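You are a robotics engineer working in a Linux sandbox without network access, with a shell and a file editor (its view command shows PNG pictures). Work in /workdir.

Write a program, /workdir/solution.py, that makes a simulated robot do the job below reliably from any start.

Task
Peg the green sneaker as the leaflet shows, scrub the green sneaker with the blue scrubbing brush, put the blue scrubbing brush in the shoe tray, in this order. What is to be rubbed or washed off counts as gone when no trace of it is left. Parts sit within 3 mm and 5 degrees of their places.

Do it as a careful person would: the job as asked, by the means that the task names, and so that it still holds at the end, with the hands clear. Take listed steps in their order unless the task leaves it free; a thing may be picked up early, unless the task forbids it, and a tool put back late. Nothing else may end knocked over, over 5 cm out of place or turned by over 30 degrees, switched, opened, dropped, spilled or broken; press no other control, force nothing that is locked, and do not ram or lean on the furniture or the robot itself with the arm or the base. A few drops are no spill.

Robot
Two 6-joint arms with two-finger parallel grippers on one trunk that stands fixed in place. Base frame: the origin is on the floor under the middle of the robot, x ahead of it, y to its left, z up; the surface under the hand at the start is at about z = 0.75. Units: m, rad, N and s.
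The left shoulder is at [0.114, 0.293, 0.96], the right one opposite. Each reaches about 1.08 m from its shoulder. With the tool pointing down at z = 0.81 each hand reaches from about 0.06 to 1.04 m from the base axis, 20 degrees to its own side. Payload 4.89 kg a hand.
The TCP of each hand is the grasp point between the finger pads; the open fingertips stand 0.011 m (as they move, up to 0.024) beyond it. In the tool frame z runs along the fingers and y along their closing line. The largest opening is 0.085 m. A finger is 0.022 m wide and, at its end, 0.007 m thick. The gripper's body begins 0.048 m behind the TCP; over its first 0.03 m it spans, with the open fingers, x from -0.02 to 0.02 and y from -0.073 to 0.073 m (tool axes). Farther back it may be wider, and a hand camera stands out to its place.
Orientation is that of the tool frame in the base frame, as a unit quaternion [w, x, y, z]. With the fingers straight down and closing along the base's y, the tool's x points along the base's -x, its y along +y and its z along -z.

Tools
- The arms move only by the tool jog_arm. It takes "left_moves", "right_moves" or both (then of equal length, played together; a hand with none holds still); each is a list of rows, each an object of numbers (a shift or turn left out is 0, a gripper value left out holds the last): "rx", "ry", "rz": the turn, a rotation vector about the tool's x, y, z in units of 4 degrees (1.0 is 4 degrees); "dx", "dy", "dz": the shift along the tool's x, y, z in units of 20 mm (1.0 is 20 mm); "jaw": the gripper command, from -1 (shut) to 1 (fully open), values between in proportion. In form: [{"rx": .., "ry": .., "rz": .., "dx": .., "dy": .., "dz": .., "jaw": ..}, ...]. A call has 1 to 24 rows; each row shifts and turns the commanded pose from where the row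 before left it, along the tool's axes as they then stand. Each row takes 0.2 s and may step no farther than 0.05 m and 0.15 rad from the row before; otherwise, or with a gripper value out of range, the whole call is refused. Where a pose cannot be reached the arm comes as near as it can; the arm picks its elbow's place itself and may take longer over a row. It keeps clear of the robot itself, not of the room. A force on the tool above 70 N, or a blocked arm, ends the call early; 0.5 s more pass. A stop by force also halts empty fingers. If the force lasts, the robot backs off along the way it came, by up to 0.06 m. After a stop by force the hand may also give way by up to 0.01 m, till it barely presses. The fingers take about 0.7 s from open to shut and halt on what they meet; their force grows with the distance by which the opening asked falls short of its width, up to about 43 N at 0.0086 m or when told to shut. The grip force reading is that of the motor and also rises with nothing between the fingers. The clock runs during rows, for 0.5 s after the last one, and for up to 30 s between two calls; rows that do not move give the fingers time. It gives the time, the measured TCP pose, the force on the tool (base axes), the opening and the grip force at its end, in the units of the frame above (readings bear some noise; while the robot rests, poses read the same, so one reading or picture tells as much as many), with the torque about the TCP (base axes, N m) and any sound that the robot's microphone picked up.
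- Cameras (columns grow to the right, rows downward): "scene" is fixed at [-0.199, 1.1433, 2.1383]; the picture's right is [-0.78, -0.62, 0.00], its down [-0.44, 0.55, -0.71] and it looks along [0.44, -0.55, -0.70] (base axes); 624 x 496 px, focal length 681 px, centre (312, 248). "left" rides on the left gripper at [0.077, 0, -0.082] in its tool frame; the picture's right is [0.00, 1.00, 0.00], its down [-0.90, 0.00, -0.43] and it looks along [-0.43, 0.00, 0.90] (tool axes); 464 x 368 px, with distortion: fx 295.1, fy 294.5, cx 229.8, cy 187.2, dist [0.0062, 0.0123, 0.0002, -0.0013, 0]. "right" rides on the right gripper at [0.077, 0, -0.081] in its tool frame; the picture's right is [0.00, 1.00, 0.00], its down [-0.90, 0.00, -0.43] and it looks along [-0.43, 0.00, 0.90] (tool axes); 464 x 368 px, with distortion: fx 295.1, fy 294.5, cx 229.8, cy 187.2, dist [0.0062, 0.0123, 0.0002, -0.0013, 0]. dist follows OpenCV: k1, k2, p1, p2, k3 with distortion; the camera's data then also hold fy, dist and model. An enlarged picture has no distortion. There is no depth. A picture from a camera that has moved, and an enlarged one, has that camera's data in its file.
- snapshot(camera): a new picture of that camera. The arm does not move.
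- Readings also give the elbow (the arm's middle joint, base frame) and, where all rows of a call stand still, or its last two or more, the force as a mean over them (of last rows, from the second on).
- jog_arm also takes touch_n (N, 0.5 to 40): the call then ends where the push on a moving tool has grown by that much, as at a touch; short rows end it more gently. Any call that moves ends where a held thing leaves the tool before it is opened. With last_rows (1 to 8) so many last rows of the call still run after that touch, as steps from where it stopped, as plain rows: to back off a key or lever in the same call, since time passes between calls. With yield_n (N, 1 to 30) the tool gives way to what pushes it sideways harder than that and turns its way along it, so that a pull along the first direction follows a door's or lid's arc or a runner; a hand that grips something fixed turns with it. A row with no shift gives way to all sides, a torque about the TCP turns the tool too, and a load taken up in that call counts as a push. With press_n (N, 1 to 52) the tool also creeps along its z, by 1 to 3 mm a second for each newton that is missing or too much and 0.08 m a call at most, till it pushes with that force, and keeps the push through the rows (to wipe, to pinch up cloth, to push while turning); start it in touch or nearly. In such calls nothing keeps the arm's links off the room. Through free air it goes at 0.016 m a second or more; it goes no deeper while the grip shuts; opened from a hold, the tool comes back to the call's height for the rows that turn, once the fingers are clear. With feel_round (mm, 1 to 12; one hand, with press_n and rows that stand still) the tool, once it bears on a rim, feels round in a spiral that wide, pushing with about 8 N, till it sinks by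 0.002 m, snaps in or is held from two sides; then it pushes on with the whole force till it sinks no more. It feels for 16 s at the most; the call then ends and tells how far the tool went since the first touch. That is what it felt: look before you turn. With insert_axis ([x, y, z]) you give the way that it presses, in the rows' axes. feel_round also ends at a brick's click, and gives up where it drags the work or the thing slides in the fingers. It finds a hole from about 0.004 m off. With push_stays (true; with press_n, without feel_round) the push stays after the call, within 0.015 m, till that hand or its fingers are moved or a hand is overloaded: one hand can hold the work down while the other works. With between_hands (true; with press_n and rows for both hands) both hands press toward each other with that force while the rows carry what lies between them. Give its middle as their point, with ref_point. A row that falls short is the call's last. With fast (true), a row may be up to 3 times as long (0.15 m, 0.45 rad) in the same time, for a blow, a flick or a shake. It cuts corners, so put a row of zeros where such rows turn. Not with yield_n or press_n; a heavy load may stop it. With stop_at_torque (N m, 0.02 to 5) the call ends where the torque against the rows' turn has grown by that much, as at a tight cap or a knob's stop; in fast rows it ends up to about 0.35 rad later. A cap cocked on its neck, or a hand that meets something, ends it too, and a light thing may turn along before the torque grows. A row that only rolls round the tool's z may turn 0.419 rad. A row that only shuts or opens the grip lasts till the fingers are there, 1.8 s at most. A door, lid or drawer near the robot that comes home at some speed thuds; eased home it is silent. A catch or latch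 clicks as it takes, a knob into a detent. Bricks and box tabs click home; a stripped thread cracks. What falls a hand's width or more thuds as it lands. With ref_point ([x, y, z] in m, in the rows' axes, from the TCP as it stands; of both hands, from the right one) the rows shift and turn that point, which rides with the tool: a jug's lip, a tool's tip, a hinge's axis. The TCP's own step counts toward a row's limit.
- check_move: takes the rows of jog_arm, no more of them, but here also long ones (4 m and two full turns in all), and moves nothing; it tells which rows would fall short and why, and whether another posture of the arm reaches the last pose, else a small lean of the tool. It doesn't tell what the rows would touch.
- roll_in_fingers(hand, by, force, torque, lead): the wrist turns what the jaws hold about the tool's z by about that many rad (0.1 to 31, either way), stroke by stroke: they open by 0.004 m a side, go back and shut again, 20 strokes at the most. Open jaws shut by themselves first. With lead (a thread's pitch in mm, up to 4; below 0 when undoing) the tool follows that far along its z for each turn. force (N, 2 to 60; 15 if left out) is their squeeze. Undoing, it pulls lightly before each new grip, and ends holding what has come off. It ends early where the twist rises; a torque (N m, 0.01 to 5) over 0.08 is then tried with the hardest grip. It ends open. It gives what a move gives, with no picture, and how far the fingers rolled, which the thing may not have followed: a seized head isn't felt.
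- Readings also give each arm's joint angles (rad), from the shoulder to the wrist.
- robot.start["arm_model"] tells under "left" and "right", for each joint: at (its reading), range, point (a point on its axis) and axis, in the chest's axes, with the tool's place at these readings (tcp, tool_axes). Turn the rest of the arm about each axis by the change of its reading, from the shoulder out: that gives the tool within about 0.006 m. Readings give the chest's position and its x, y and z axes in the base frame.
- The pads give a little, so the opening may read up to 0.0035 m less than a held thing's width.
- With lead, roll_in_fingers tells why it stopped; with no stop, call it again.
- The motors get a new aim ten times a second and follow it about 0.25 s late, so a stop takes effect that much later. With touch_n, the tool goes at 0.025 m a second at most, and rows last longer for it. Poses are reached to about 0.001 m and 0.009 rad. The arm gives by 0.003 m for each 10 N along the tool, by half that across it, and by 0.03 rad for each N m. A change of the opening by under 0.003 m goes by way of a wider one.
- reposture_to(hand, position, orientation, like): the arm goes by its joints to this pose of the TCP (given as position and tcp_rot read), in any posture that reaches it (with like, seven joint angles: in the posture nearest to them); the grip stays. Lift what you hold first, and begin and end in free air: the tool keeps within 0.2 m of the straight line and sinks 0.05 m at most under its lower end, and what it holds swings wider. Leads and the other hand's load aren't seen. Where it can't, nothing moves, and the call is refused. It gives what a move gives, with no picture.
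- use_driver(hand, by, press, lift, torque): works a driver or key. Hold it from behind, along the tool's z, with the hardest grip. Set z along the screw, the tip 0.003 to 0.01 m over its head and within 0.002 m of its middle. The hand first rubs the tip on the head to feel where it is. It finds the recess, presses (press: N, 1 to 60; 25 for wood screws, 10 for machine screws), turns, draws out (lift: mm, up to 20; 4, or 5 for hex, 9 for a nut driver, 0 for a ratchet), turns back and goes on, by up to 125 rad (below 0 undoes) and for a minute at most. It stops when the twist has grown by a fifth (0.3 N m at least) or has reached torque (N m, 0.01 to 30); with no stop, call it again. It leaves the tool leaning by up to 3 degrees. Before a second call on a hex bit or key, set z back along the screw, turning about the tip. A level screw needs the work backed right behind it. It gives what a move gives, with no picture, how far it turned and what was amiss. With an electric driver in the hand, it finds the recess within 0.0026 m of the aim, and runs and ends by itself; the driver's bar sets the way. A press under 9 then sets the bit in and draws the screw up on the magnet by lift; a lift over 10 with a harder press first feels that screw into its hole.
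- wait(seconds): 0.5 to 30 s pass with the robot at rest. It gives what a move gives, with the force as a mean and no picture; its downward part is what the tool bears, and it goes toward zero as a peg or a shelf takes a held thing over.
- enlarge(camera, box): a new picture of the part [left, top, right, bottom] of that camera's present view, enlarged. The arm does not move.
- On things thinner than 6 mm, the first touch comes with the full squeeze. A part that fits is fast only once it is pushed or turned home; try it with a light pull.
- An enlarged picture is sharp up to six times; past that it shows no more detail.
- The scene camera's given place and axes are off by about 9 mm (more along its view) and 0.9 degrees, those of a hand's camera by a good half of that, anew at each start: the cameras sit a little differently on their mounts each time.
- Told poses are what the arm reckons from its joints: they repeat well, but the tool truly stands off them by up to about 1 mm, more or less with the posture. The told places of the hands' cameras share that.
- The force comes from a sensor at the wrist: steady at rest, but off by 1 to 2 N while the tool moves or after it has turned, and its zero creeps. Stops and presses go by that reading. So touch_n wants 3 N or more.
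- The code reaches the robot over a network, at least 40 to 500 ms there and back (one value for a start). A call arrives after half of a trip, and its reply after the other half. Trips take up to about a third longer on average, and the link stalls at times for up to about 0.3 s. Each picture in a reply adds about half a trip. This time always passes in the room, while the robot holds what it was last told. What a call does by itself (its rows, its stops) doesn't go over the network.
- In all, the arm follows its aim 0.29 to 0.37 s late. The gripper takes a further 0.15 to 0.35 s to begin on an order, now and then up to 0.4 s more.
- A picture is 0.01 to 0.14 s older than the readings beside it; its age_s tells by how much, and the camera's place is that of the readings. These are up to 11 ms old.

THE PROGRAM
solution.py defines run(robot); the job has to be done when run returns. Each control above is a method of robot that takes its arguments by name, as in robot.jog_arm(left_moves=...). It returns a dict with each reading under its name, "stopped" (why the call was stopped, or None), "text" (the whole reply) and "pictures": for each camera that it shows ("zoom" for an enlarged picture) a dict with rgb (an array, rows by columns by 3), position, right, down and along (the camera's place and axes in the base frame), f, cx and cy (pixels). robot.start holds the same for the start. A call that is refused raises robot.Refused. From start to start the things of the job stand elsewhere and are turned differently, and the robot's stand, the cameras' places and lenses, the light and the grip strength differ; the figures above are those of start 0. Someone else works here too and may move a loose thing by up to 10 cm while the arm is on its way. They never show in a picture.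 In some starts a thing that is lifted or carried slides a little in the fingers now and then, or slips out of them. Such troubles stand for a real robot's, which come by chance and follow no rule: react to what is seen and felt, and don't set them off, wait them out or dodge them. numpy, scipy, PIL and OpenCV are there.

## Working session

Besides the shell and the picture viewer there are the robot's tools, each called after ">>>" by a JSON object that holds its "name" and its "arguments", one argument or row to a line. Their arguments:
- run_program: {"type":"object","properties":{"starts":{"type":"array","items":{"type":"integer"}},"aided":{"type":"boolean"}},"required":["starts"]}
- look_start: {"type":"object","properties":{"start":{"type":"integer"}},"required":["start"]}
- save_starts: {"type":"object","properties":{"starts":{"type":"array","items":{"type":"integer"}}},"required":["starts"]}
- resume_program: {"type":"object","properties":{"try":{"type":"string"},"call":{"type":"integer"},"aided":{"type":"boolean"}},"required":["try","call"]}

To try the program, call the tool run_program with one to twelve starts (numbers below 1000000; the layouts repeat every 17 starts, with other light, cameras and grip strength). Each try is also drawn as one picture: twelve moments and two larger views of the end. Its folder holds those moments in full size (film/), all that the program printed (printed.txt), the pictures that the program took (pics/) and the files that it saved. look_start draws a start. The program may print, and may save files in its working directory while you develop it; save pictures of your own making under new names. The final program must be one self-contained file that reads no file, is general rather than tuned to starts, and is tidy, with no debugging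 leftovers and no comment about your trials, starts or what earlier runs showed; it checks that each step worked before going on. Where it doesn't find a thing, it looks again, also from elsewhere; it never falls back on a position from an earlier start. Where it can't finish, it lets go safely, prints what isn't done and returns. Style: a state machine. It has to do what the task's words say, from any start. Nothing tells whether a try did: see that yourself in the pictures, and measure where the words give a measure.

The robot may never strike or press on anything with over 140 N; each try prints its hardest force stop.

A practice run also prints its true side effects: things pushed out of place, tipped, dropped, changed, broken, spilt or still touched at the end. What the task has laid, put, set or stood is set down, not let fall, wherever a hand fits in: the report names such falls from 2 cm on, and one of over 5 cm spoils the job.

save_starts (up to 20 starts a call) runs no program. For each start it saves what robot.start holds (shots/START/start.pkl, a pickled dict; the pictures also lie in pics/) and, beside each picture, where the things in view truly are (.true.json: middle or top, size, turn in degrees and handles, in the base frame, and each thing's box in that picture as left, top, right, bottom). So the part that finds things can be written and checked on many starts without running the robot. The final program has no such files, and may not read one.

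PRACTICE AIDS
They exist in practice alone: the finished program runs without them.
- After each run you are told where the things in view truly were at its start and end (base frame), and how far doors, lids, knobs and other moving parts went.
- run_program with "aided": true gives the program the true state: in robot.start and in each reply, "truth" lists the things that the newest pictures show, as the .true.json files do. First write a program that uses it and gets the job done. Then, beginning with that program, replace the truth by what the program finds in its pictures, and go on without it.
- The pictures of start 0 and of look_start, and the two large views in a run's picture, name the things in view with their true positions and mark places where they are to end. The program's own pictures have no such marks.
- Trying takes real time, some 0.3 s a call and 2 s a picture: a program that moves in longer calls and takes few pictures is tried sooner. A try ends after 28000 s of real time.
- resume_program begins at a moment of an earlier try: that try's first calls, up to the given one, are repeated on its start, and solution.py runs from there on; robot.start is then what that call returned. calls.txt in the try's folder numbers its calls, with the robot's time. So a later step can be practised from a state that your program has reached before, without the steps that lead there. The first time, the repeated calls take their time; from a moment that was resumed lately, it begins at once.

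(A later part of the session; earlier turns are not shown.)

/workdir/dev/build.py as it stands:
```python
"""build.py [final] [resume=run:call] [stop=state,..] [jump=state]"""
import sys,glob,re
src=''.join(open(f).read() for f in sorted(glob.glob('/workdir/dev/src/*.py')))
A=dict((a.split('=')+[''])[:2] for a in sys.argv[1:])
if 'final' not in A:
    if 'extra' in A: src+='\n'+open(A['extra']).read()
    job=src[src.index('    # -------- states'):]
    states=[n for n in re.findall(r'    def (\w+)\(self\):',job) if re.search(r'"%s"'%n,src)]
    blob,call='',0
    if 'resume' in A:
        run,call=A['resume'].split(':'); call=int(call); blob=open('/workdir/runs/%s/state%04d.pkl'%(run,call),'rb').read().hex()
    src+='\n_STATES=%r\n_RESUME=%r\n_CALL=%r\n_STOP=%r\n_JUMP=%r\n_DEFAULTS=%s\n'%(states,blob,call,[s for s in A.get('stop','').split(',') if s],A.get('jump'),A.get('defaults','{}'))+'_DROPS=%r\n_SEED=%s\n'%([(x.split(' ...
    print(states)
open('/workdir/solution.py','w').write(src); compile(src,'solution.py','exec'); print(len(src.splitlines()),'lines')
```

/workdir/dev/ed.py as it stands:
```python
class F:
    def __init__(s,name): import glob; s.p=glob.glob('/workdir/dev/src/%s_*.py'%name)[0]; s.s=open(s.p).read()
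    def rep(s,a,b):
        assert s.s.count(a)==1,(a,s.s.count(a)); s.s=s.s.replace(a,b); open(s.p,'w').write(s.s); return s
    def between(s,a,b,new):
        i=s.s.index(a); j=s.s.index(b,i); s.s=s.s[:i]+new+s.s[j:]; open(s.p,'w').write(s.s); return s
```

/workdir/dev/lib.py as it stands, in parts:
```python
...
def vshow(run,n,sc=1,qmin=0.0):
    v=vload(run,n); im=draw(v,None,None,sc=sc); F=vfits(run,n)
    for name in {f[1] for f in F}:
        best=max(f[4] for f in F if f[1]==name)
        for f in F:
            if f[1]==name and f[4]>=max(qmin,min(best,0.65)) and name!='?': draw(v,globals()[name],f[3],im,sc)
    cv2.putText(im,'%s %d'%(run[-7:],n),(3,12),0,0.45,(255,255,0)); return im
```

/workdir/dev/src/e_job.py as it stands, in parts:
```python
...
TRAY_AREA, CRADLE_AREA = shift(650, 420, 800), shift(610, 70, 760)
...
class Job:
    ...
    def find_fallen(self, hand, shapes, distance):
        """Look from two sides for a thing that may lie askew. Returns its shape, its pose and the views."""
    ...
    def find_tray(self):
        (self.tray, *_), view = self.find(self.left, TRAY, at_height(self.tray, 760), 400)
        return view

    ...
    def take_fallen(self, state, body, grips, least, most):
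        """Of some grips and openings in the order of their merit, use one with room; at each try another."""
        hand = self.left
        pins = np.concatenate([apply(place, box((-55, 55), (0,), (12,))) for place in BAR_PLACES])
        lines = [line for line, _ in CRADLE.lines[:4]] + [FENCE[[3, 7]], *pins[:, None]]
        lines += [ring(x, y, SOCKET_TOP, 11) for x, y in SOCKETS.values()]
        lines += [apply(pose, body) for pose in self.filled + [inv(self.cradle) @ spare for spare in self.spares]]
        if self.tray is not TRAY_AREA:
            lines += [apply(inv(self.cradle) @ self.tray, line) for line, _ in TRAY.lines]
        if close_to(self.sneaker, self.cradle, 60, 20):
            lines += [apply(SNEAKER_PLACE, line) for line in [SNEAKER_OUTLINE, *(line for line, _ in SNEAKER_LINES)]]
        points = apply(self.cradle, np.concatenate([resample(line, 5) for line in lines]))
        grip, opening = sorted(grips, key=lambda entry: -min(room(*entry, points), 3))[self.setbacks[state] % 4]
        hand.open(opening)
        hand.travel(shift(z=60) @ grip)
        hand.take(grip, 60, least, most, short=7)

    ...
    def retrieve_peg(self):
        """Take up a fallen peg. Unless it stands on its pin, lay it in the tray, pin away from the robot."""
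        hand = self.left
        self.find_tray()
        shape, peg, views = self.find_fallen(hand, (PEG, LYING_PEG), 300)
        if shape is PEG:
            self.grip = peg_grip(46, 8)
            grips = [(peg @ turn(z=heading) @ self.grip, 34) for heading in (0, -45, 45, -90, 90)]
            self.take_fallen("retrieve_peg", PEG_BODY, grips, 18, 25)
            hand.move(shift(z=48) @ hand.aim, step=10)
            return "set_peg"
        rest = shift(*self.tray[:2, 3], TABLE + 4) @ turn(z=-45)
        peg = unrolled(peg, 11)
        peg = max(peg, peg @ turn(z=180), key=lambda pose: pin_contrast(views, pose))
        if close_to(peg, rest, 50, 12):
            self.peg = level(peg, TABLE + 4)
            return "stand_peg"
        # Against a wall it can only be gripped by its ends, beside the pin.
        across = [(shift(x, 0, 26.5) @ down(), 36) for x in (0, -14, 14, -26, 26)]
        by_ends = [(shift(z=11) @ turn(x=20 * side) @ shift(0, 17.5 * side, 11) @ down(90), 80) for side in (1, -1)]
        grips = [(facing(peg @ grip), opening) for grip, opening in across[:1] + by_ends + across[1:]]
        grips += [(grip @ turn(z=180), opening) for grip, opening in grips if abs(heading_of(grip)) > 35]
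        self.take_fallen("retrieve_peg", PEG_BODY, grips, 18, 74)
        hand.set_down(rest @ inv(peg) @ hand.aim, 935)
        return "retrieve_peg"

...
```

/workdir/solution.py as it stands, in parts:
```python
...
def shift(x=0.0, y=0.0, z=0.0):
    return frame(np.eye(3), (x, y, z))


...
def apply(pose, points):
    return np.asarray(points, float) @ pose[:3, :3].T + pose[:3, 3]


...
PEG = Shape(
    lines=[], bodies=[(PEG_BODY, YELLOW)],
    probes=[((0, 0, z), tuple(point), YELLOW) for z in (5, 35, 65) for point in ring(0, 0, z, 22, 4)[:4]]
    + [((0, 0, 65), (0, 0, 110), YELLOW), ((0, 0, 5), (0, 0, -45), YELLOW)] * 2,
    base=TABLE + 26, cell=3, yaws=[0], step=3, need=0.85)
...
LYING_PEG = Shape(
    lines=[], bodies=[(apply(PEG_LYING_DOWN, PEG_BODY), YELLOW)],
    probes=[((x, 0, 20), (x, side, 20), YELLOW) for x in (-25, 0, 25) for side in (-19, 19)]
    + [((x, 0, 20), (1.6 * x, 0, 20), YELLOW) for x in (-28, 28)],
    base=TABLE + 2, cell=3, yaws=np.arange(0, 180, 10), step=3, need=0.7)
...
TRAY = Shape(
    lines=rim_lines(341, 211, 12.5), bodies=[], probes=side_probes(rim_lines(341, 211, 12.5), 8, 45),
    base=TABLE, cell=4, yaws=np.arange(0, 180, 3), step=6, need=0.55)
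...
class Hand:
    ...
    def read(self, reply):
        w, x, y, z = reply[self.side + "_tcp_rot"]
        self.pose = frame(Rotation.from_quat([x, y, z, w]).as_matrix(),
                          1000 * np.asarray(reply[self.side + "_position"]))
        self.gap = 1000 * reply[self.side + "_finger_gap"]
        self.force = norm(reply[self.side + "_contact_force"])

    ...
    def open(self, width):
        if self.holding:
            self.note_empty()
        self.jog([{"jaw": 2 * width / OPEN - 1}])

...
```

```bash
cd /workdir/dev; python - <<'E'
exec(open('/workdir/dev/ed.py').read())
e=F('e')
e.rep('''        lines += [apply(inv(self.cradle) @ self.tray, line) for line, _ in TRAY.lines]
''','''        if self.tray is not TRAY_AREA:
            lines += [apply(inv(self.cradle) @ self.tray, line) for line, _ in TRAY.lines]
''')
e.rep('''        self.find_tray()
        rest = shift(''','''        rest = shift(''')
e.rep('''        shape, peg, views = self.find_fallen(hand, (PEG, LYING_PEG), 300)
''','''        self.find_tray()
        shape, peg, views = self.find_fallen(hand, (PEG, LYING_PEG), 300)
''')
E
sed -n 105,172p src/e_job.py; python build.py; grep -n "_DROPS=\|_STOP=" /workdir/solution.py
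```

```text
            if found:
                return found, view
        raise Setback("what was looked for wasn't seen")

    def find_fallen(self, hand, shapes, distance):
        """Look from two sides for a thing that may lie askew. Returns its shape, its pose and the views."""
        near = self.whereabouts[-1]

        def likeliest(fits, need):
            fits = [(shape, pose, share) for shape, pose, share in fits if share >= need * shape.need
                    and tilt_of(pose) < (30 if shape is PEG else 50) and self.is_astray(pose)]
            return sorted(fits, key=lambda entry: apart(entry[1], near) / 400 - entry[2])

        for x, y, farther, heading, lean in SWEEP:
            target = shift(x, y) @ at_height(near, TABLE + 20)
            view = hand.look_at(target, distance * farther, heading, lean)
            roughs = likeliest(detect_askew(view, shapes, target, 150), 0.75)[:8]
            if roughs:
                views = [view, hand.look_at(roughs[0][1], distance, heading - 75, 15)]
                fits = [(shape, *fit(views, shape, pose, ASKEW, 12)) for shape, pose, _ in roughs]
                for shape, pose, _ in likeliest(fits, 1):
                    if pose[2, 3] > TABLE - (24 if shape is BRUSH_DOWN else 6):
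                        return shape, pose, views
        raise Setback("what has fallen wasn't seen")

    def find_cradle(self):
        (self.cradle, *_), view = self.find(self.left, CRADLE, self.cradle, 350)
        return view

    def follow_cradle(self, view):
        self.cradle = next(iter(detect(view, CRADLE, self.cradle, 120)), self.cradle)

    def find_sneaker(self, on_bars):
        shape = SNEAKER._replace(base=TABLE + 22) if on_bars else SNEAKER
        (sneaker, *_), view = self.find(self.left, shape, at_height(self.sneaker, 830), 320, 180)
        return sneaker, view

    def find_tray(self):
        (self.tray, *_), view = self.find(self.left, TRAY, at_height(self.tray, 760), 400)
        return view

    def is_loose(self, pose):
        return all(apart(pose, self.cradle @ place) > 12 for place in self.filled)

    def is_astray(self, pose):
        """Whether a pose is neither that of a part in its place nor that of the fence."""
        x, y = (inv(self.cradle) @ pose)[:2, 3]
        on_fence = abs(x) < 134 and abs(y + 95) < 12
        return self.is_loose(pose) and not on_fence and all(apart(pose, spare) > 12 for spare in self.spares)

    def take_fallen(self, state, body, grips, least, most):
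        """Of some grips and openings in the order of their merit, use one with room; at each try another."""
        hand = self.left
        pins = np.concatenate([apply(place, box((-55, 55), (0,), (12,))) for place in BAR_PLACES])
        lines = [line for line, _ in CRADLE.lines[:4]] + [FENCE[[3, 7]], *pins[:, None]]
        lines += [ring(x, y, SOCKET_TOP, 11) for x, y in SOCKETS.values()]
        lines += [apply(pose, body) for pose in self.filled + [inv(self.cradle) @ spare for spare in self.spares]]
        if self.tray is not TRAY_AREA:
            lines += [apply(inv(self.cradle) @ self.tray, line) for line, _ in TRAY.lines]
        if close_to(self.sneaker, self.cradle, 60, 20):
            lines += [apply(SNEAKER_PLACE, line) for line in [SNEAKER_OUTLINE, *(line for line, _ in SNEAKER_LINES)]]
        points = apply(self.cradle, np.concatenate([resample(line, 5) for line in lines]))
        grip, opening = sorted(grips, key=lambda entry: -min(room(*entry, points), 3))[self.setbacks[state] % 4]
        hand.open(opening)
        hand.travel(shift(z=60) @ grip)
        hand.take(grip, 60, least, most, short=7)

    def hover_over(self, hand, shape, pose, grip_for, height, opening):
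['survey', 'check_bars', 'take_bar', 'set_bar', 'retrieve_bar', 'check_sneaker', 'retrieve_sneaker', 'take_sneaker', 'lay_sneaker', 'check_pegs', 'take_peg', 'set_peg', 'retrieve_peg', 'stand_peg', 'take_brush', 'hand_over', 'retrieve_brush', 'scrub', 'inspect', 'stow', 'check_tray']
1438 lines
1325:_STOP=[]
1328:_DROPS=[]
```

>>> {"name": "run_program", "arguments": {
  "starts": [100,101,102,103,104,105,106,107],
  "aided": false
}}

```text
start 100: the program ran to its end; ended at 530 s after 327 calls; force stops 0; side effects: none; picture: runs/045_start100/film.png
truly, at the start (base frame, m): scrubbing cradle middle [0.665, 0.165, 0.779], turned -90.0 degrees; rest bar middle [0.83, 0.272, 0.763], turned -2.0 degrees; rest bar middle [0.884, 0.27, 0.763], turned -2.0 degrees; holding peg middle [0.938, 0.333, 0.802], turned -92.0 degrees; holding peg middle [0.936, 0.268, 0.802], turned -92.0 degrees; holding peg middle [0.933, 0.203, 0.802], turned -92.0 degrees; green sneaker middle [0.71, 0.504, 0.804], turned 0.0 degrees; blue scrubbing brush middle [0.569, -0.286, 0.765], turned 91.0 degrees; new stud middle [0.628, 0.673, 0.776], turned -90.0 degrees
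truly, at the end (base frame, m): scrubbing cradle middle [0.665, 0.165, 0.779], turned -90.0 degrees; rest bar middle [0.664, 0.114, 0.763], turned 90.0 degrees; rest bar middle [0.665, 0.265, 0.763], turned 90.0 degrees; holding peg middle [0.643, 0.328, 0.8], turned 175.0 degrees; holding peg middle [0.71, 0.161, 0.801], turned 39.0 degrees; holding peg middle [0.61, 0.002, 0.8], turned 4.0 degrees; green sneaker middle [0.663, 0.165, 0.822], turned -90.0 degrees; blue scrubbing brush middle [0.569, -0.286, 0.765], turned 91.0 degrees; shoe tray top [0.709, 0.505, 0.754], turned -90.0 degrees; new stud middle [0.628, 0.673, 0.776], turned -90.0 degrees
truly, parts that move: soap pump slides from 0 (shut) to 10 (open) mm: -0 at the start, -0 to -0 on the way, -0 at the end; white cleaner spray button slides from 0 (shut) to 4 (open) mm: -0 at the start, -0 to -0 on the way, -0 at the end
Setback in take_brush: the thing is no longer where it was seen
Setback in retrieve_brush: what has fallen wasn't seen
Setback in retrieve_brush: what has fallen wasn't seen
Setback in retrieve_brush: what has fallen wasn't seen
Setback in retrieve_brush: what has fallen wasn't seen
Setback in retrieve_brush: what has fallen wasn't seen
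Not done: scrubbing the sneaker; putting the brush in the tray

start 101: the program ran to its end; ended at 605 s after 321 calls; force stops 0; side effects: none; picture: runs/045_start101/film.png
truly, at the start (base frame, m): scrubbing cradle middle [0.614, 0.117, 0.779], turned -90.0 degrees; rest bar middle [0.765, 0.22, 0.763], turned -1.0 degrees; rest bar middle [0.819, 0.219, 0.763], turned -1.0 degrees; holding peg middle [0.871, 0.284, 0.802], turned -91.0 degrees; holding peg middle [0.871, 0.219, 0.802], turned -91.0 degrees; holding peg middle [0.87, 0.154, 0.802], turned -91.0 degrees; green sneaker middle [0.653, 0.453, 0.804], turned -2.0 degrees; blue scrubbing brush middle [0.571, -0.398, 0.765], turned -109.0 degrees; new stud middle [0.578, 0.623, 0.776], turned -90.0 degrees; new stud middle [0.632, 0.623, 0.776], turned -90.0 degrees; new stud middle [0.578, 0.677, 0.776], turned -90.0 degrees; shoe tray middle [0.653, 0.452, 0.756], turned -92.0 degrees
truly, at the end (base frame, m): scrubbing cradle middle [0.614, 0.117, 0.779], turned -90.0 degrees; rest bar middle [0.613, 0.066, 0.763], turned 90.0 degrees; rest bar middle [0.614, 0.217, 0.763], turned 90.0 degrees; holding peg middle [0.659, 0.112, 0.801], turned 40.0 degrees; holding peg middle [0.559, -0.047, 0.8], turned 5.0 degrees; holding peg middle [0.592, 0.28, 0.8], turned -169.0 degrees; green sneaker middle [0.611, 0.118, 0.822], turned -91.0 degrees; blue scrubbing brush middle [0.641, 0.451, 0.767], turned 179.0 degrees; shoe tray top [0.652, 0.453, 0.754], turned -92.0 degrees; new stud middle [0.578, 0.623, 0.776], turned -90.0 degrees; new stud middle [0.632, 0.623, 0.776], turned -90.0 degrees; new stud middle [0.578, 0.677, 0.776], turned -90.0 degrees; shoe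 tray middle [0.652, 0.453, 0.756], turned -92.0 degrees
truly, parts that move: soap pump slides from 0 (shut) to 10 (open) mm: -0 at the start, -0 to -0 on the way, -0 at the end; white cleaner spray button slides from 0 (shut) to 4 (open) mm: -0 at the start, -0 to -0 on the way, -0 at the end
Setback in take_bar: the left hand lost what it held
The job is done.

start 102: the program ran to its end; ended at 501 s after 301 calls; force stops 0; side effects: none; picture: runs/045_start102/film.png
truly, at the start (base frame, m): scrubbing cradle middle [0.615, 0.115, 0.779], turned -90.0 degrees; rest bar middle [0.789, 0.208, 0.763], turned 5.0 degrees; rest bar middle [0.843, 0.213, 0.763], turned 5.0 degrees; holding peg middle [0.888, 0.283, 0.802], turned -85.0 degrees; holding peg middle [0.894, 0.218, 0.802], turned -85.0 degrees; holding peg middle [0.9, 0.153, 0.802], turned -85.0 degrees; green sneaker middle [0.66, 0.446, 0.804], turned 0.0 degrees; blue scrubbing brush middle [0.575, -0.393, 0.765], turned -106.0 degrees; new stud middle [0.578, 0.623, 0.776], turned -90.0 degrees
truly, at the end (base frame, m): scrubbing cradle middle [0.615, 0.115, 0.779], turned -90.0 degrees; rest bar middle [0.615, 0.064, 0.763], turned 90.0 degrees; rest bar middle [0.616, 0.215, 0.763], turned 90.0 degrees; holding peg middle [0.66, 0.111, 0.801], turned 46.0 degrees; holding peg middle [0.56, -0.049, 0.8], turned 10.0 degrees; holding peg middle [0.593, 0.278, 0.8], turned -166.0 degrees; green sneaker middle [0.612, 0.116, 0.822], turned -91.0 degrees; blue scrubbing brush middle [0.656, 0.445, 0.767], turned 180.0 degrees; shoe tray top [0.659, 0.447, 0.754], turned -90.0 degrees; new stud middle [0.578, 0.623, 0.776], turned -90.0 degrees
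truly, parts that move: soap pump slides from 0 (shut) to 10 (open) mm: -0 at the start, -0 to -0 on the way, -0 at the end; white cleaner spray button slides from 0 (shut) to 4 (open) mm: -0 at the start, -0 to -0 on the way, -0 at the end
The job is done.

start 103: the program ran to its end; ended at 633 s after 361 calls; force stops 0; side effects: none; picture: runs/045_start103/film.png
truly, at the start (base frame, m): scrubbing cradle middle [0.597, 0.117, 0.779], turned -90.0 degrees; rest bar middle [0.781, 0.22, 0.763], turned 0.0 degrees; rest bar middle [0.835, 0.22, 0.763], turned 0.0 degrees; holding peg middle [0.887, 0.285, 0.802], turned -90.0 degrees; holding peg middle [0.887, 0.22, 0.802], turned -90.0 degrees; holding peg middle [0.887, 0.155, 0.802], turned -90.0 degrees; green sneaker middle [0.652, 0.47, 0.804], turned 0.0 degrees; blue scrubbing brush middle [0.565, -0.399, 0.765], turned -123.0 degrees; worn stud middle [0.593, 0.813, 0.91], turned -90.0 degrees; worn stud middle [0.643, 0.813, 0.91], turned -90.0 degrees; worn stud middle [0.592, 0.869, 0.91], turned -90.0 degrees; worn stud middle [0.648, 0.869, 0.91], turned -90.0 degrees; new stud middle [0.578, 0.623, 0.776], turned -90.0 degrees; black-bristled shoe brush middle [0.781, 0.019, 0.768], turned -108.0 degrees; new stud middle [0.578, 0.677, 0.776], turned -90.0 degrees; new stud middle [0.632, 0.623, 0.776], turned -90.0 degrees
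truly, at the end (base frame, m): scrubbing cradle middle [0.597, 0.117, 0.779], turned -90.0 degrees; rest bar middle [0.597, 0.066, 0.763], turned 90.0 degrees; rest bar middle [0.596, 0.217, 0.763], turned 91.0 degrees; holding peg middle [0.642, 0.113, 0.801], turned 49.0 degrees; holding peg middle [0.543, -0.047, 0.8], turned 6.0 degrees; holding peg middle [0.573, 0.279, 0.8], turned -169.0 degrees; green sneaker middle [0.595, 0.118, 0.822], turned -90.0 degrees; blue scrubbing brush middle [0.633, 0.445, 0.767], turned -176.0 degrees; shoe tray top [0.637, 0.446, 0.754], turned -85.0 degrees; soap pump middle [0.699, -0.498, 0.912], slid to -0.0 (shut 0.0, open 0.01); pump top middle [0.698, -0.494, 0.823], turned -90.0 degrees; right red sneaker middle [0.735, -0.247, 0.801], turned -41.0 degrees; soap pump bottle middle [0.698, -0.494, 0.813], turned -90.0 degrees; white cleaner spray middle [0.792, -0.489, 0.798], turned -90.0 degrees; waterproofing spray can middle [0.789, -0.532, 0.805], turned -102.0 degrees; red water dipper middle [0.417, -0.663, 0.812], turned -171.0 degrees
truly, parts that move: soap pump slides from 0 (shut) to 10 (open) mm: -0 at the start, -0 to -0 on the way, -0 at the end; white cleaner spray button slides from 0 (shut) to 4 (open) mm: -0 at the start, -0 to -0 on the way, -0 at the end
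Setback in lay_sneaker: the left hand lost what it held
Setback in lay_sneaker: the left hand lost what it held
The job is done.

start 104: the program ran to its end; ended at 773 s after 368 calls; force stops 0; side effects: none; picture: runs/045_start104/film.png
truly, at the start (base frame, m): scrubbing cradle middle [0.656, -0.026, 0.779], turned -92.0 degrees; rest bar middle [0.831, 0.07, 0.763], turned 0.0 degrees; rest bar middle [0.885, 0.07, 0.763], turned 0.0 degrees; holding peg middle [0.937, 0.135, 0.802], turned -90.0 degrees; holding peg middle [0.937, 0.07, 0.802], turned -90.0 degrees; holding peg middle [0.937, 0.005, 0.802], turned -90.0 degrees; green sneaker middle [0.71, 0.296, 0.804], turned 0.0 degrees; blue scrubbing brush middle [0.609, -0.554, 0.765], turned -101.0 degrees; worn stud middle [0.643, 0.663, 0.91], turned -90.0 degrees; worn stud middle [0.693, 0.663, 0.91], turned -90.0 degrees; new stud middle [0.628, 0.473, 0.776], turned -90.0 degrees; black-bristled shoe brush middle [0.831, -0.131, 0.768], turned -108.0 degrees; right red sneaker middle [0.785, -0.397, 0.801], turned -41.0 degrees; brass wire brush middle [0.822, -0.301, 0.76], turned -83.0 degrees; new stud middle [0.628, 0.527, 0.776], turned -90.0 degrees; new stud middle [0.682, 0.473, 0.776], turned -90.0 degrees
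truly, at the end (base frame, m): scrubbing cradle middle [0.656, -0.026, 0.779], turned -92.0 degrees; rest bar middle [0.653, -0.076, 0.763], turned 88.0 degrees; rest bar middle [0.658, 0.074, 0.763], turned 88.0 degrees; holding peg middle [0.7, -0.032, 0.801], turned 49.0 degrees; holding peg middle [0.595, -0.187, 0.8], turned 10.0 degrees; holding peg middle [0.638, 0.138, 0.8], turned -163.0 degrees; green sneaker middle [0.654, -0.025, 0.822], turned -93.0 degrees; blue scrubbing brush middle [0.705, 0.293, 0.767], turned -180.0 degrees; shoe tray top [0.709, 0.295, 0.754], turned -90.0 degrees; right red sneaker middle [0.785, -0.397, 0.801], turned -41.0 degrees; pump top middle [0.748, -0.644, 0.823], turned -90.0 degrees; brass wire brush middle [0.822, -0.301, 0.76], turned -83.0 degrees; black detail brush middle [0.845, -0.324, 0.76], turned -85.0 degrees; soap pump bottle middle [0.748, -0.644, 0.813], turned -90.0 degrees; blue-bristled block brush middle [0.908, -0.317, 0.767], turned 170.0 degrees; worn stud middle [0.643, 0.663, 0.91], turned -90.0 degrees
truly, parts that move: soap pump slides from 0 (shut) to 10 (open) mm: -0 at the start, -0 to -0 on the way, -0 at the end; white cleaner spray button slides from 0 (shut) to 4 (open) mm: -0 at the start, -0 to -0 on the way, -0 at the end
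The job is done.

start 105: the program ran to its end; ended at 358 s after 220 calls; force stops 0; side effects: none; picture: runs/045_start105/film.png
truly, at the start (base frame, m): scrubbing cradle middle [0.66, 0.119, 0.779], turned -90.0 degrees; rest bar middle [0.831, 0.22, 0.763], turned 0.0 degrees; rest bar middle [0.885, 0.22, 0.763], turned 0.0 degrees; holding peg middle [0.937, 0.285, 0.802], turned -90.0 degrees; holding peg middle [0.937, 0.22, 0.802], turned -90.0 degrees; holding peg middle [0.937, 0.155, 0.802], turned -90.0 degrees; green sneaker middle [0.708, 0.464, 0.804], turned 2.0 degrees; blue scrubbing brush middle [0.565, -0.318, 0.765], turned 89.0 degrees; worn stud middle [0.643, 0.813, 0.91], turned -90.0 degrees; new stud middle [0.628, 0.623, 0.776], turned -90.0 degrees; new stud middle [0.628, 0.677, 0.776], turned -90.0 degrees; worn stud middle [0.693, 0.813, 0.91], turned -90.0 degrees; right red sneaker middle [0.785, -0.247, 0.801], turned -41.0 degrees; new stud middle [0.682, 0.623, 0.776], turned -90.0 degrees; black-bristled shoe brush middle [0.831, 0.019, 0.768], turned -108.0 degrees; stud block middle [0.655, 0.65, 0.759], turned -90.0 degrees
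truly, at the end (base frame, m): scrubbing cradle middle [0.66, 0.119, 0.779], turned -90.0 degrees; rest bar middle [0.659, 0.069, 0.763], turned 90.0 degrees; rest bar middle [0.66, 0.218, 0.763], turned 90.0 degrees; holding peg middle [0.937, 0.285, 0.802], turned -90.0 degrees; holding peg middle [0.937, 0.22, 0.802], turned -90.0 degrees; holding peg middle [0.791, 0.303, 0.761], turned -161.0 degrees; green sneaker middle [0.658, 0.118, 0.822], turned -91.0 degrees; blue scrubbing brush middle [0.565, -0.318, 0.765], turned 89.0 degrees; shoe tray top [0.707, 0.45, 0.754], turned -84.0 degrees; new stud middle [0.628, 0.623, 0.776], turned -90.0 degrees; new stud middle [0.628, 0.677, 0.776], turned -90.0 degrees; right red sneaker middle [0.785, -0.247, 0.801], turned -41.0 degrees; new stud middle [0.682, 0.623, 0.776], turned -90.0 degrees; black-bristled shoe brush middle [0.831, 0.019, 0.768], turned -108.0 degrees; stud block middle [0.655, 0.65, 0.759], turned -90.0 degrees; brass wire brush middle [0.822, -0.151, 0.76], turned -83.0 degrees
truly, parts that move: soap pump slides from 0 (shut) to 10 (open) mm: -0 at the start, -0 to -0 on the way, -0 at the end
Setback in set_peg: the left hand lost what it held
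Setback in retrieve_peg: the left hand met something on its way down
Setback in retrieve_peg: the left hand met something on its way down
Setback in retrieve_peg: the left hand met something on its way down
Setback in retrieve_peg: the left hand met something on its way down
Setback in retrieve_peg: the left hand met something on its way down
Not done: pegging the sneaker; scrubbing the sneaker; putting the brush in the tray

start 106: the program ran to its end; ended at 609 s after 335 calls; force stops 0; side effects: none; picture: runs/045_start106/film.png
truly, at the start (base frame, m): scrubbing cradle middle [0.565, 0.015, 0.779], turned -90.0 degrees; rest bar middle [0.729, 0.118, 0.763], turned 0.0 degrees; rest bar middle [0.783, 0.118, 0.763], turned 0.0 degrees; holding peg middle [0.835, 0.183, 0.802], turned -90.0 degrees; holding peg middle [0.835, 0.118, 0.802], turned -90.0 degrees; holding peg middle [0.836, 0.053, 0.802], turned -90.0 degrees; green sneaker middle [0.593, 0.353, 0.804], turned 2.0 degrees; blue scrubbing brush middle [0.523, -0.496, 0.765], turned -111.0 degrees; worn stud middle [0.543, 0.713, 0.91], turned -90.0 degrees; new stud middle [0.528, 0.523, 0.776], turned -90.0 degrees; worn stud middle [0.593, 0.713, 0.91], turned -90.0 degrees; new stud middle [0.582, 0.523, 0.776], turned -90.0 degrees; new stud middle [0.528, 0.577, 0.776], turned -90.0 degrees; stud block middle [0.555, 0.55, 0.759], turned -90.0 degrees; new stud middle [0.582, 0.577, 0.776], turned -90.0 degrees; shoe tray middle [0.593, 0.352, 0.756], turned -88.0 degrees
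truly, at the end (base frame, m): scrubbing cradle middle [0.565, 0.015, 0.779], turned -90.0 degrees; rest bar middle [0.565, -0.036, 0.763], turned 90.0 degrees; holding peg middle [0.61, 0.01, 0.801], turned 49.0 degrees; holding peg middle [0.51, -0.149, 0.8], turned 13.0 degrees; holding peg middle [0.543, 0.178, 0.8], turned -161.0 degrees; green sneaker middle [0.561, 0.016, 0.822], turned -90.0 degrees; blue scrubbing brush middle [0.588, 0.351, 0.767], turned -178.0 degrees; shoe tray top [0.592, 0.354, 0.754], turned -88.0 degrees; right red sneaker middle [0.685, -0.346, 0.801], turned -41.0 degrees; soap pump middle [0.649, -0.598, 0.912], slid to -0.0 (shut 0.0, open 0.01); brass wire brush middle [0.722, -0.251, 0.76], turned -83.0 degrees; pump top middle [0.648, -0.594, 0.823], turned -90.0 degrees; black detail brush middle [0.745, -0.274, 0.76], turned -85.0 degrees; soap pump bottle middle [0.648, -0.594, 0.813], turned -90.0 degrees; blue-bristled block brush middle [0.808, -0.267, 0.767], turned 170.0 degrees; white cleaner spray button middle [0.742, -0.589, 0.856], slid to -0.0 (shut 0.0, open 0.004)
truly, parts that move: soap pump slides from 0 (shut) to 10 (open) mm: -0 at the start, -0 to -0 on the way, -0 at the end; white cleaner spray button slides from 0 (shut) to 4 (open) mm: -0 at the start, -0 to -0 on the way, -0 at the end
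Setback in set_bar: the left hand lost what it held
Setback in retrieve_bar: the left hand met something on its way down
Setback in hand_over: stopped in row 3 (right hand): the arm was blocked; the commanded pose is now the measured one
The job is done.

start 107: the program ran to its end; ended at 605 s after 302 calls; force stops 0; side effects: none; picture: runs/045_start107/film.png
truly, at the start (base frame, m): scrubbing cradle middle [0.565, 0.015, 0.779], turned -90.0 degrees; rest bar middle [0.736, 0.116, 0.763], turned 4.0 degrees; rest bar middle [0.79, 0.12, 0.763], turned 4.0 degrees; holding peg middle [0.837, 0.188, 0.802], turned -86.0 degrees; holding peg middle [0.842, 0.123, 0.802], turned -86.0 degrees; holding peg middle [0.846, 0.058, 0.802], turned -86.0 degrees; green sneaker middle [0.61, 0.346, 0.804], turned 0.0 degrees; blue scrubbing brush middle [0.515, -0.5, 0.765], turned -109.0 degrees; new stud middle [0.582, 0.523, 0.776], turned -90.0 degrees; new stud middle [0.528, 0.523, 0.776], turned -90.0 degrees; new stud middle [0.582, 0.577, 0.776], turned -90.0 degrees; shoe tray middle [0.61, 0.345, 0.756], turned -90.0 degrees; black-bristled shoe brush middle [0.731, -0.081, 0.768], turned -108.0 degrees; stud block middle [0.555, 0.55, 0.759], turned -90.0 degrees; new stud middle [0.528, 0.577, 0.776], turned -90.0 degrees; beige rag middle [0.844, 0.491, 0.764], its own corners [[0.85, 0.516, 0.753], [0.975, 0.506, 0.771], [0.8, 0.353, 0.771], [0.743, 0.575, 0.753]], 58% lying open
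truly, at the end (base frame, m): scrubbing cradle middle [0.565, 0.015, 0.779], turned -90.0 degrees; rest bar middle [0.564, -0.036, 0.763], turned 90.0 degrees; holding peg middle [0.61, 0.011, 0.801], turned 52.0 degrees; holding peg middle [0.51, -0.149, 0.8], turned 16.0 degrees; holding peg middle [0.542, 0.177, 0.8], turned -158.0 degrees; green sneaker middle [0.562, 0.014, 0.822], turned -91.0 degrees; blue scrubbing brush middle [0.601, 0.344, 0.767], turned -180.0 degrees; shoe tray top [0.609, 0.346, 0.754], turned -90.0 degrees; new stud middle [0.582, 0.523, 0.776], turned -90.0 degrees; new stud middle [0.528, 0.523, 0.776], turned -90.0 degrees; new stud middle [0.582, 0.577, 0.776], turned -90.0 degrees; shoe tray middle [0.609, 0.346, 0.756], turned -90.0 degrees; black-bristled shoe brush middle [0.731, -0.081, 0.768], turned -108.0 degrees; stud block middle [0.555, 0.55, 0.759], turned -90.0 degrees; new stud middle [0.528, 0.577, 0.776], turned -90.0 degrees; beige rag middle [0.844, 0.491, 0.764], its own corners [[0.85, 0.516, 0.753], [0.975, 0.506, 0.771], [0.799, 0.353, 0.771], [0.743, 0.575, 0.753]], 58% lying open
truly, parts that move: soap pump slides from 0 (shut) to 10 (open) mm: -0 at the start, -0 to -0 on the way, -0 at the end; white cleaner spray button slides from 0 (shut) to 4 (open) mm: -0 at the start, -0 to -0 on the way, -0 at the end
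The job is done.
```

```bash
cd /workdir/dev; ./sm 045; W=170 ./lg 045_start100 160 200 | grep -v "fit TRAY" | cut -c1-170 | head -70
```

```text
045_start100: 19:take_bar 39:take_bar 51:take_bar 72:take_sneaker 78:lay_sneaker 96:take_peg 121:take_peg 146:take_peg 171:take_brush [188  SETBACK the thing is no longer where it was seen] 191:retrieve_brush [215  SETBACK what has fallen wasn't seen] 217:retrieve_brush [241  SETBACK what has fallen wasn't seen] 243:retrieve_brush [269  SETBACK what has fallen wasn't seen] 271:retrieve_brush [297  SETBACK what has fallen wasn't seen] 299:retrieve_brush [323  SETBACK what has fallen wasn't seen] t=529.5 
       ... 045_start100  045_start100
045_start101: 19:take_bar 38:take_bar [48  SETBACK the left hand lost what it held] 53:retrieve_bar 57:take_bar 79:take_sneaker 85:lay_sneaker 101:take_sneaker 107:lay_sneaker 117:take_peg 142:take_peg 167:take_peg 192:take_brush 212:hand_over 225:scrub 293:inspect 305:stow t=605.1 
    {'forefoot': 0.549, 'side': 0.325, 'heel': 0.445, 'groove': 0.42, 'collar': 0.27}  [-1.1 -3.2 21.9 -0.3  0.1 -0.7]
       ... 045_start101  045_start101
     slid 132:PEG[0,0,-8,0,0,0]
045_start102: 19:take_bar 39:take_bar 51:take_bar 73:take_sneaker 79:lay_sneaker 97:take_peg 122:take_peg 147:take_peg 172:take_brush 192:hand_over 205:scrub 273:inspect 285:stow t=500.9 
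    {'forefoot': 0.535, 'side': 0.294, 'heel': 0.443, 'groove': 0.554, 'collar': 0.308}  [-1.2 -4.2 21.6 -0.5  0.1 -0.5]
       ... 045_start102  045_start102
045_start103: 19:take_bar 38:take_bar 50:take_bar 71:take_sneaker 77:lay_sneaker [80  SETBACK the left hand lost what it held] 83:retrieve_sneaker 87:take_sneaker 93:lay_sneaker [98  SETBACK the left hand lost what it held] 101:retrieve_sneaker 105:take_sneaker 111:lay_sneaker 127:take_sneaker 133:lay_sneaker 141:take_sneaker 147:lay_sneaker 157:take_peg 182:take_peg 207:take_peg 232:take_brush 252:hand_over 265:scrub 333:inspect 345:stow t=633.2 
    {'forefoot': 0.763, 'side': 0.319, 'heel': 0.356, 'groove': 0.397, 'collar': 0.29}  [-0.9 -2.7 21.5 -0.5  0.2 -0.8]
       ... 045_start103  045_start103
     slid 117:SNEAKER[41,2,-23,-1,-27,-3] 119:SNEAKER[8,1,-8,0,-8,-1]
045_start104: 19:take_bar 39:take_bar 51:take_bar 72:take_sneaker 78:lay_sneaker 94:take_sneaker 100:lay_sneaker 110:take_peg 137:take_peg 164:take_peg 189:take_brush 209:hand_over 222:scrub 290:inspect 302:scrub 340:inspect 352:stow t=772.4 
    {'forefoot': 1.005, 'side': 0.226, 'heel': 0.325, 'groove': 0.383, 'collar': 0.306}  [ 0.6 -2.1 21.7 -0.4  0.2 -0.8]
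    {'forefoot': 0.775, 'side': 0.226, 'heel': 0.301, 'groove': 0.324, 'collar': 0.287}  [-0.9 -2.5 21.9 -0.6  0.2 -1.1]
       ... 045_start104  045_start104
     slid 84:SNEAKER[41,2,-23,-1,-26,-3] 86:SNEAKER[12,2,-9,0,-10,-1] 226:BRUSH_DOWN[0,-1,-4,0,4,-1] 285:BRUSH_DOWN[2,0,9,0,-6,0] 306:BRUSH_DOWN[-5,-2,-12,0,9,-1]
045_start105: 19:take_bar 39:take_bar 51:take_bar 73:take_sneaker 79:lay_sneaker 95:take_sneaker 101:lay_sneaker 109:take_sneaker 115:lay_sneaker 125:take_peg [138  SETBACK the left hand lost what it held] 143:retrieve_peg [153  SETBACK the left hand met something on its way down] 158:retrieve_peg [168  SETBACK the left hand met something on its way down] 173:retrieve_peg [183  SETBACK the left hand met something on its way down] 188:retrieve_peg [198  SETBACK the left hand met something on its way down] 203:retrieve_peg [213  SETBACK the left hand met something on its way down] t=357.8 
       ... 045_start105  045_start105
     slid 85:SNEAKER[41,0,-23,-2,-27,-3] 87:SNEAKER[10,1,-9,0,-9,-1]
045_start106: 21:take_bar [31  SETBACK the left hand lost what it held] 36:retrieve_bar [44  SETBACK the left hand met something on its way down] 49:retrieve_bar 53:take_bar 72:take_bar 84:take_bar 107:take_sneaker 113:lay_sneaker 131:take_peg 156:take_peg 181:take_peg 206:take_brush 226:hand_over [237  SETBACK stopped in row 3 (right hand): the arm was blocked; the commanded pose is now the measured one] 239:scrub 307:inspect 319:stow t=608.7 
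    {'forefoot': 0.511, 'side': 0.171, 'heel': 0.48, 'groove': 0.594, 'collar': 0.244}  [-1.4 -4.5 22.  -0.4  0.1 -0.3]
       ... 045_start106  045_start106
     slid 323:BRUSH_DOWN[-3,-1,-6,0,5,0]
045_start107: 21:take_bar 40:take_bar 52:take_bar 73:take_sneaker 79:lay_sneaker 97:take_peg 122:take_peg 147:take_peg 172:take_brush 192:hand_over 206:scrub 274:inspect 286:stow t=605.1 
    {'forefoot': 0.575, 'side': 0.229, 'heel': 0.366, 'groove': 0.442, 'collar': 0.236}  [ 0.7 -3.6 22.1 -0.4  0.1 -0.6]
       ... 045_start107  045_start107
 160 241.9 jog l 22 [719.8 154.4 891.5] F [-1.9,8.5,-5.1] M [-1.04,-0.16,0.12] gap 0.022 41.3 
 161 241.9 in_hand PEG (718.4 157.5 821.7 | yaw 129.8 tilt 0.6) q 0.95 of 3 slid [ 0.3 -0.4 -0. -0.1 -0.1 -0. ]
 162 243.0 jog l 1 [719.9 154.4 891.4] F [-1.5,8.6,-4.8] M [-1.06,-0.12,0.11] gap 0.022 41.0 
 163 244.2 jog l 3 [711.4 159.5 871.5] F [-2.0,7.9,-4.8] M [-0.97,-0.18,0.13] gap 0.022 41.2 
 164 246.6 jog l 8 {'touch_n': 5} [712. 159.2 843.7] F [0.2,0.1,0.3] M [-0.05,0.03,0.01] gap 0.022 41.1 row 8 (left touch 
 165 248.5 jog l 6 {'press_n': 12,'insert_axis': [0.13,0.0,0.99]} [712.3 158.9 843.6] F [-2.6,1.5,12.5] M [0.07,0.28,0.03] gap 0.022 40.1 
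 166 248.5 in_hand PEG (710.2 162.0 773.6 | yaw 129.8 tilt 0.1) q 1.00 of 3 slid [ 0.3 0. -0.2 0. -0. 0. ]
 167 250.3 jog l 1 -0.2941176470588235 [712.3 158.8 843.7] F [0.4,0.7,-0.2] M [-0.11,0.05,-0.01] gap 0.0304 0.1 
 168 252.2 jog l 6 [711.5 159.2 913. ] F [0.3,0.8,-0.1] M [-0.13,0.04,-0.01] gap 0.0304 0.0 
 169 253.1 jog l 1 [712.8 159.1 918.4] F [0.1,0.3,-0.1] M [-0.07,-0.01,0.01] gap 0.0304 0.0 
 169 253.1 STATE check_pegs
 170 257.6 jog l 19 [ 603.7 177.4 1040.5] F [1.6,-8.3,4.8] M [1.1,0.37,0.19] gap 0.0304 0.1 
 171 257.6 fit CRADLE (665.4 165.5 750.2 | yaw -90.0 tilt 0.4) q 0.61 d [ 0.4 0. 0.2 0.4 -0.2 0. ]
 171 257.6 fit PEG (711.5 161.7 773.0 | yaw -90.0 tilt 0.5) q 0.53 d [-0.5 1.5 -0.5 -0.1 0.5 0. ]
 171 257.6 fit PEG (610.3 2.1 775.3 | yaw -90.0 tilt 0.3) q 0.70 d [-0.3 0. 2. -0.1 0.1 -0. ]
 171 257.6 fit PEG (644.0 329.3 773.5 | yaw -90.0 tilt 0.4) q 0.78 d [-0.8 1.6 0.9 -0.1 -0.1 0. ]
 171 257.6 STATE take_brush
 172 260.0 jog l 6 [ 659.6 420.7 1066.7] F [1.4,-8.3,3.1] M [1.11,0.09,-0.18] gap 0.0304 0.0 
 174 262.1 jog r 5 [ 534.5 -419.2 1144. ] F [-0.6,0.2,0.1] M [-0.02,-0.07,-0.01] gap 0.0851 0.1 
 176 264.6 jog r 8 [ 549.2 -457.1 995.5] F [-2.0,-0.3,1.2] M [0.07,-0.16,0.0] gap 0.0851 0.0 
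 178 267.0 jog r 8 [ 491.4 -420.2 964.7] F [-0.4,-0.8,1.3] M [0.14,0.0,0.02] gap 0.0851 0.1 
 180 269.3 jog r 8 [ 545.3 -376.1 1013.3] F [0.8,0.0,-0.4] M [-0.05,0.01,-0.08] gap 0.0851 0.1 
 182 271.7 jog r 8 [ 606.4 -419.9 1065.6] F [-0.4,0.7,-0.4] M [-0.1,-0.02,0.01] gap 0.0851 0.0 
 184 273.2 jog r 1 [ 585.7 -419.6 1027.8] F [0.0,0.2,-0.1] M [-0.02,0.02,0.01] gap 0.0851 0.0 
 185 273.2 fit BRUSH_UP (562.6 -284.0 750.4 | yaw 92.1 tilt 0.0) q 0.84 d [-2. 1.5 0.4 -0. -0. -0.9]
 185 273.2 fit BRUSH_UP (559.9 -208.4 750.1 | yaw -88.0 tilt 0.0) q 0.69 d [-16.5 2.7 0.1 0. -0. -1. ]
 186 275.1 jog r 1 0.05882352941176472 [ 585.7 -419.6 1027.7] F [0.0,0.3,0.1] M [-0.03,0.02,0.01] gap 0.0452 0.1 
 187 278.4 jog r 13 [ 562.7 -274.4 884.8] F [1.7,0.7,-0.8] M [-0.16,0.09,-0.04] gap 0.0452 0.1 
 188 278.4 fit BRUSH_UP (564.7 -285.7 750.4 | yaw 92.4 tilt 0.0) q 0.03 d [-1.8 -2.1 0. -0. 0. 0.2]
 188 278.4 SETBACK the thing is no longer where it was seen
 189 279.4 jog r 1 [ 562.4 -274.4 884.8] F [1.6,0.6,-0.9] M [-0.15,0.1,-0.05] gap 0.0452 0.1 
 190 280.3 jog l 1 [ 659.6 420.4 1066.4] F [2.3,-8.4,3.5] M [1.14,0.23,-0.17] gap 0.0304 0.0 
 191 281.6 jog r 3 [ 562.2 -274.1 924.1] F [1.6,0.5,-1.1] M [-0.14,0.09,-0.05] gap 0.0452 0.1 
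 191 281.6 STATE retrieve_brush
 192 284.6 jog r 12 [ 429.3 -559.7 1079.1] F [0.2,0.6,0.3] M [-0.08,0.05,-0.01] gap 0.0452 0.0 
 193 286.3 jog l 4 [ 519. 329.1 1079.2] F [2.4,-8.2,3.4] M [1.11,0.3,-0.08] gap 0.0304 0.0 
 194 288.8 jog r 5 [ 582.2 -420.5 1057.6] F [-0.3,0.1,-0.1] M [-0.01,-0.02,0.01] gap 0.0452 0.2 
 195 288.8 askew 24 1.4s
 196 293.9 jog r 10 [ 538.9 -201.9 1041.1] F [1.1,0.1,-0.6] M [-0.09,0.01,-0.09] gap 0.0452 0.1 
 197 293.9 fit BRUSH_UP (561.8 -284.6 766.3 | yaw 92.2 tilt 16.0) q 0.49 d [-0.1 -0.2 0.3 -2.1 0.1 0. ]
 197 293.9 fit BRUSH_UP (561.7 -284.6 765.9 | yaw 92.2 tilt 14.0) q 0.48 d [ -0.2 -0.8 4.6 -12.8 1. 0. ]
 197 293.9 fit BRUSH_UP (561.7 -284.6 766.1 | yaw 92.2 tilt 14.9) q 0.49 d [-0.3 -0.8 2.8 -9.2 1.1 0. ]
 197 293.9 fit BRUSH_UP (561.7 -284.6 766.0 | yaw 92.2 tilt 14.0) q 0.49 d [ -0.2 -0.9 3.5 -13.1 1.6 0. ]
 197 293.9 fit BRUSH_DOWN (562.8 -288.4 763.5 | yaw 91.9 tilt 11.6) q 0.46 d [-1.3 -1.4 3.1 -3.3 1.6 0.1]
 197 293.9 fit BRUSH_DOWN (563.2 -288.9 764.9 | yaw 91.9 tilt 13.2) q 0.47 d [ 0.1 -0.3 -1. -0.8 -0. 0. ]
 197 293.9 fit BRUSH_DOWN (563.0 -288.8 764.4 | yaw 91.9 tilt 12.6) q 0.46 d [-0.7 -1. 1. -2.2 0.9 0.1]
 197 293.9 fit BRUSH_DOWN (562.9 -288.6 763.9 | yaw 91.9 tilt 12.1) q 0.47 d [-1.1 -1.3 2.2 -3. 1.4 0.1]
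 198 296.2 jog r 6 [ 483.4 -405.2 1131.6] F [0.6,0.6,-0.3] M [-0.11,0.06,-0.03] gap 0.0452 0.1 
 199 296.2 askew 24 1.4s
 200 300.5 jog r 10 [ 582.8 -197.9 1045.3] F [1.7,0.7,-1.1] M [-0.2,0.08,-0.11] gap 0.0452 0.0 
```

```bash
cd /workdir/dev; ./py <<E
r='045_start100'
ims=[vshow(r,n,1,0.0) for n in (185,188,197)]+[vshow(r,n,1,2) for n in (185,188,197)]
cv2.imwrite('/tmp/m.png',np.vstack([np.hstack(ims[:3]),np.hstack(ims[3:])])[...,::-1])
E
```

```text
(no output)
```

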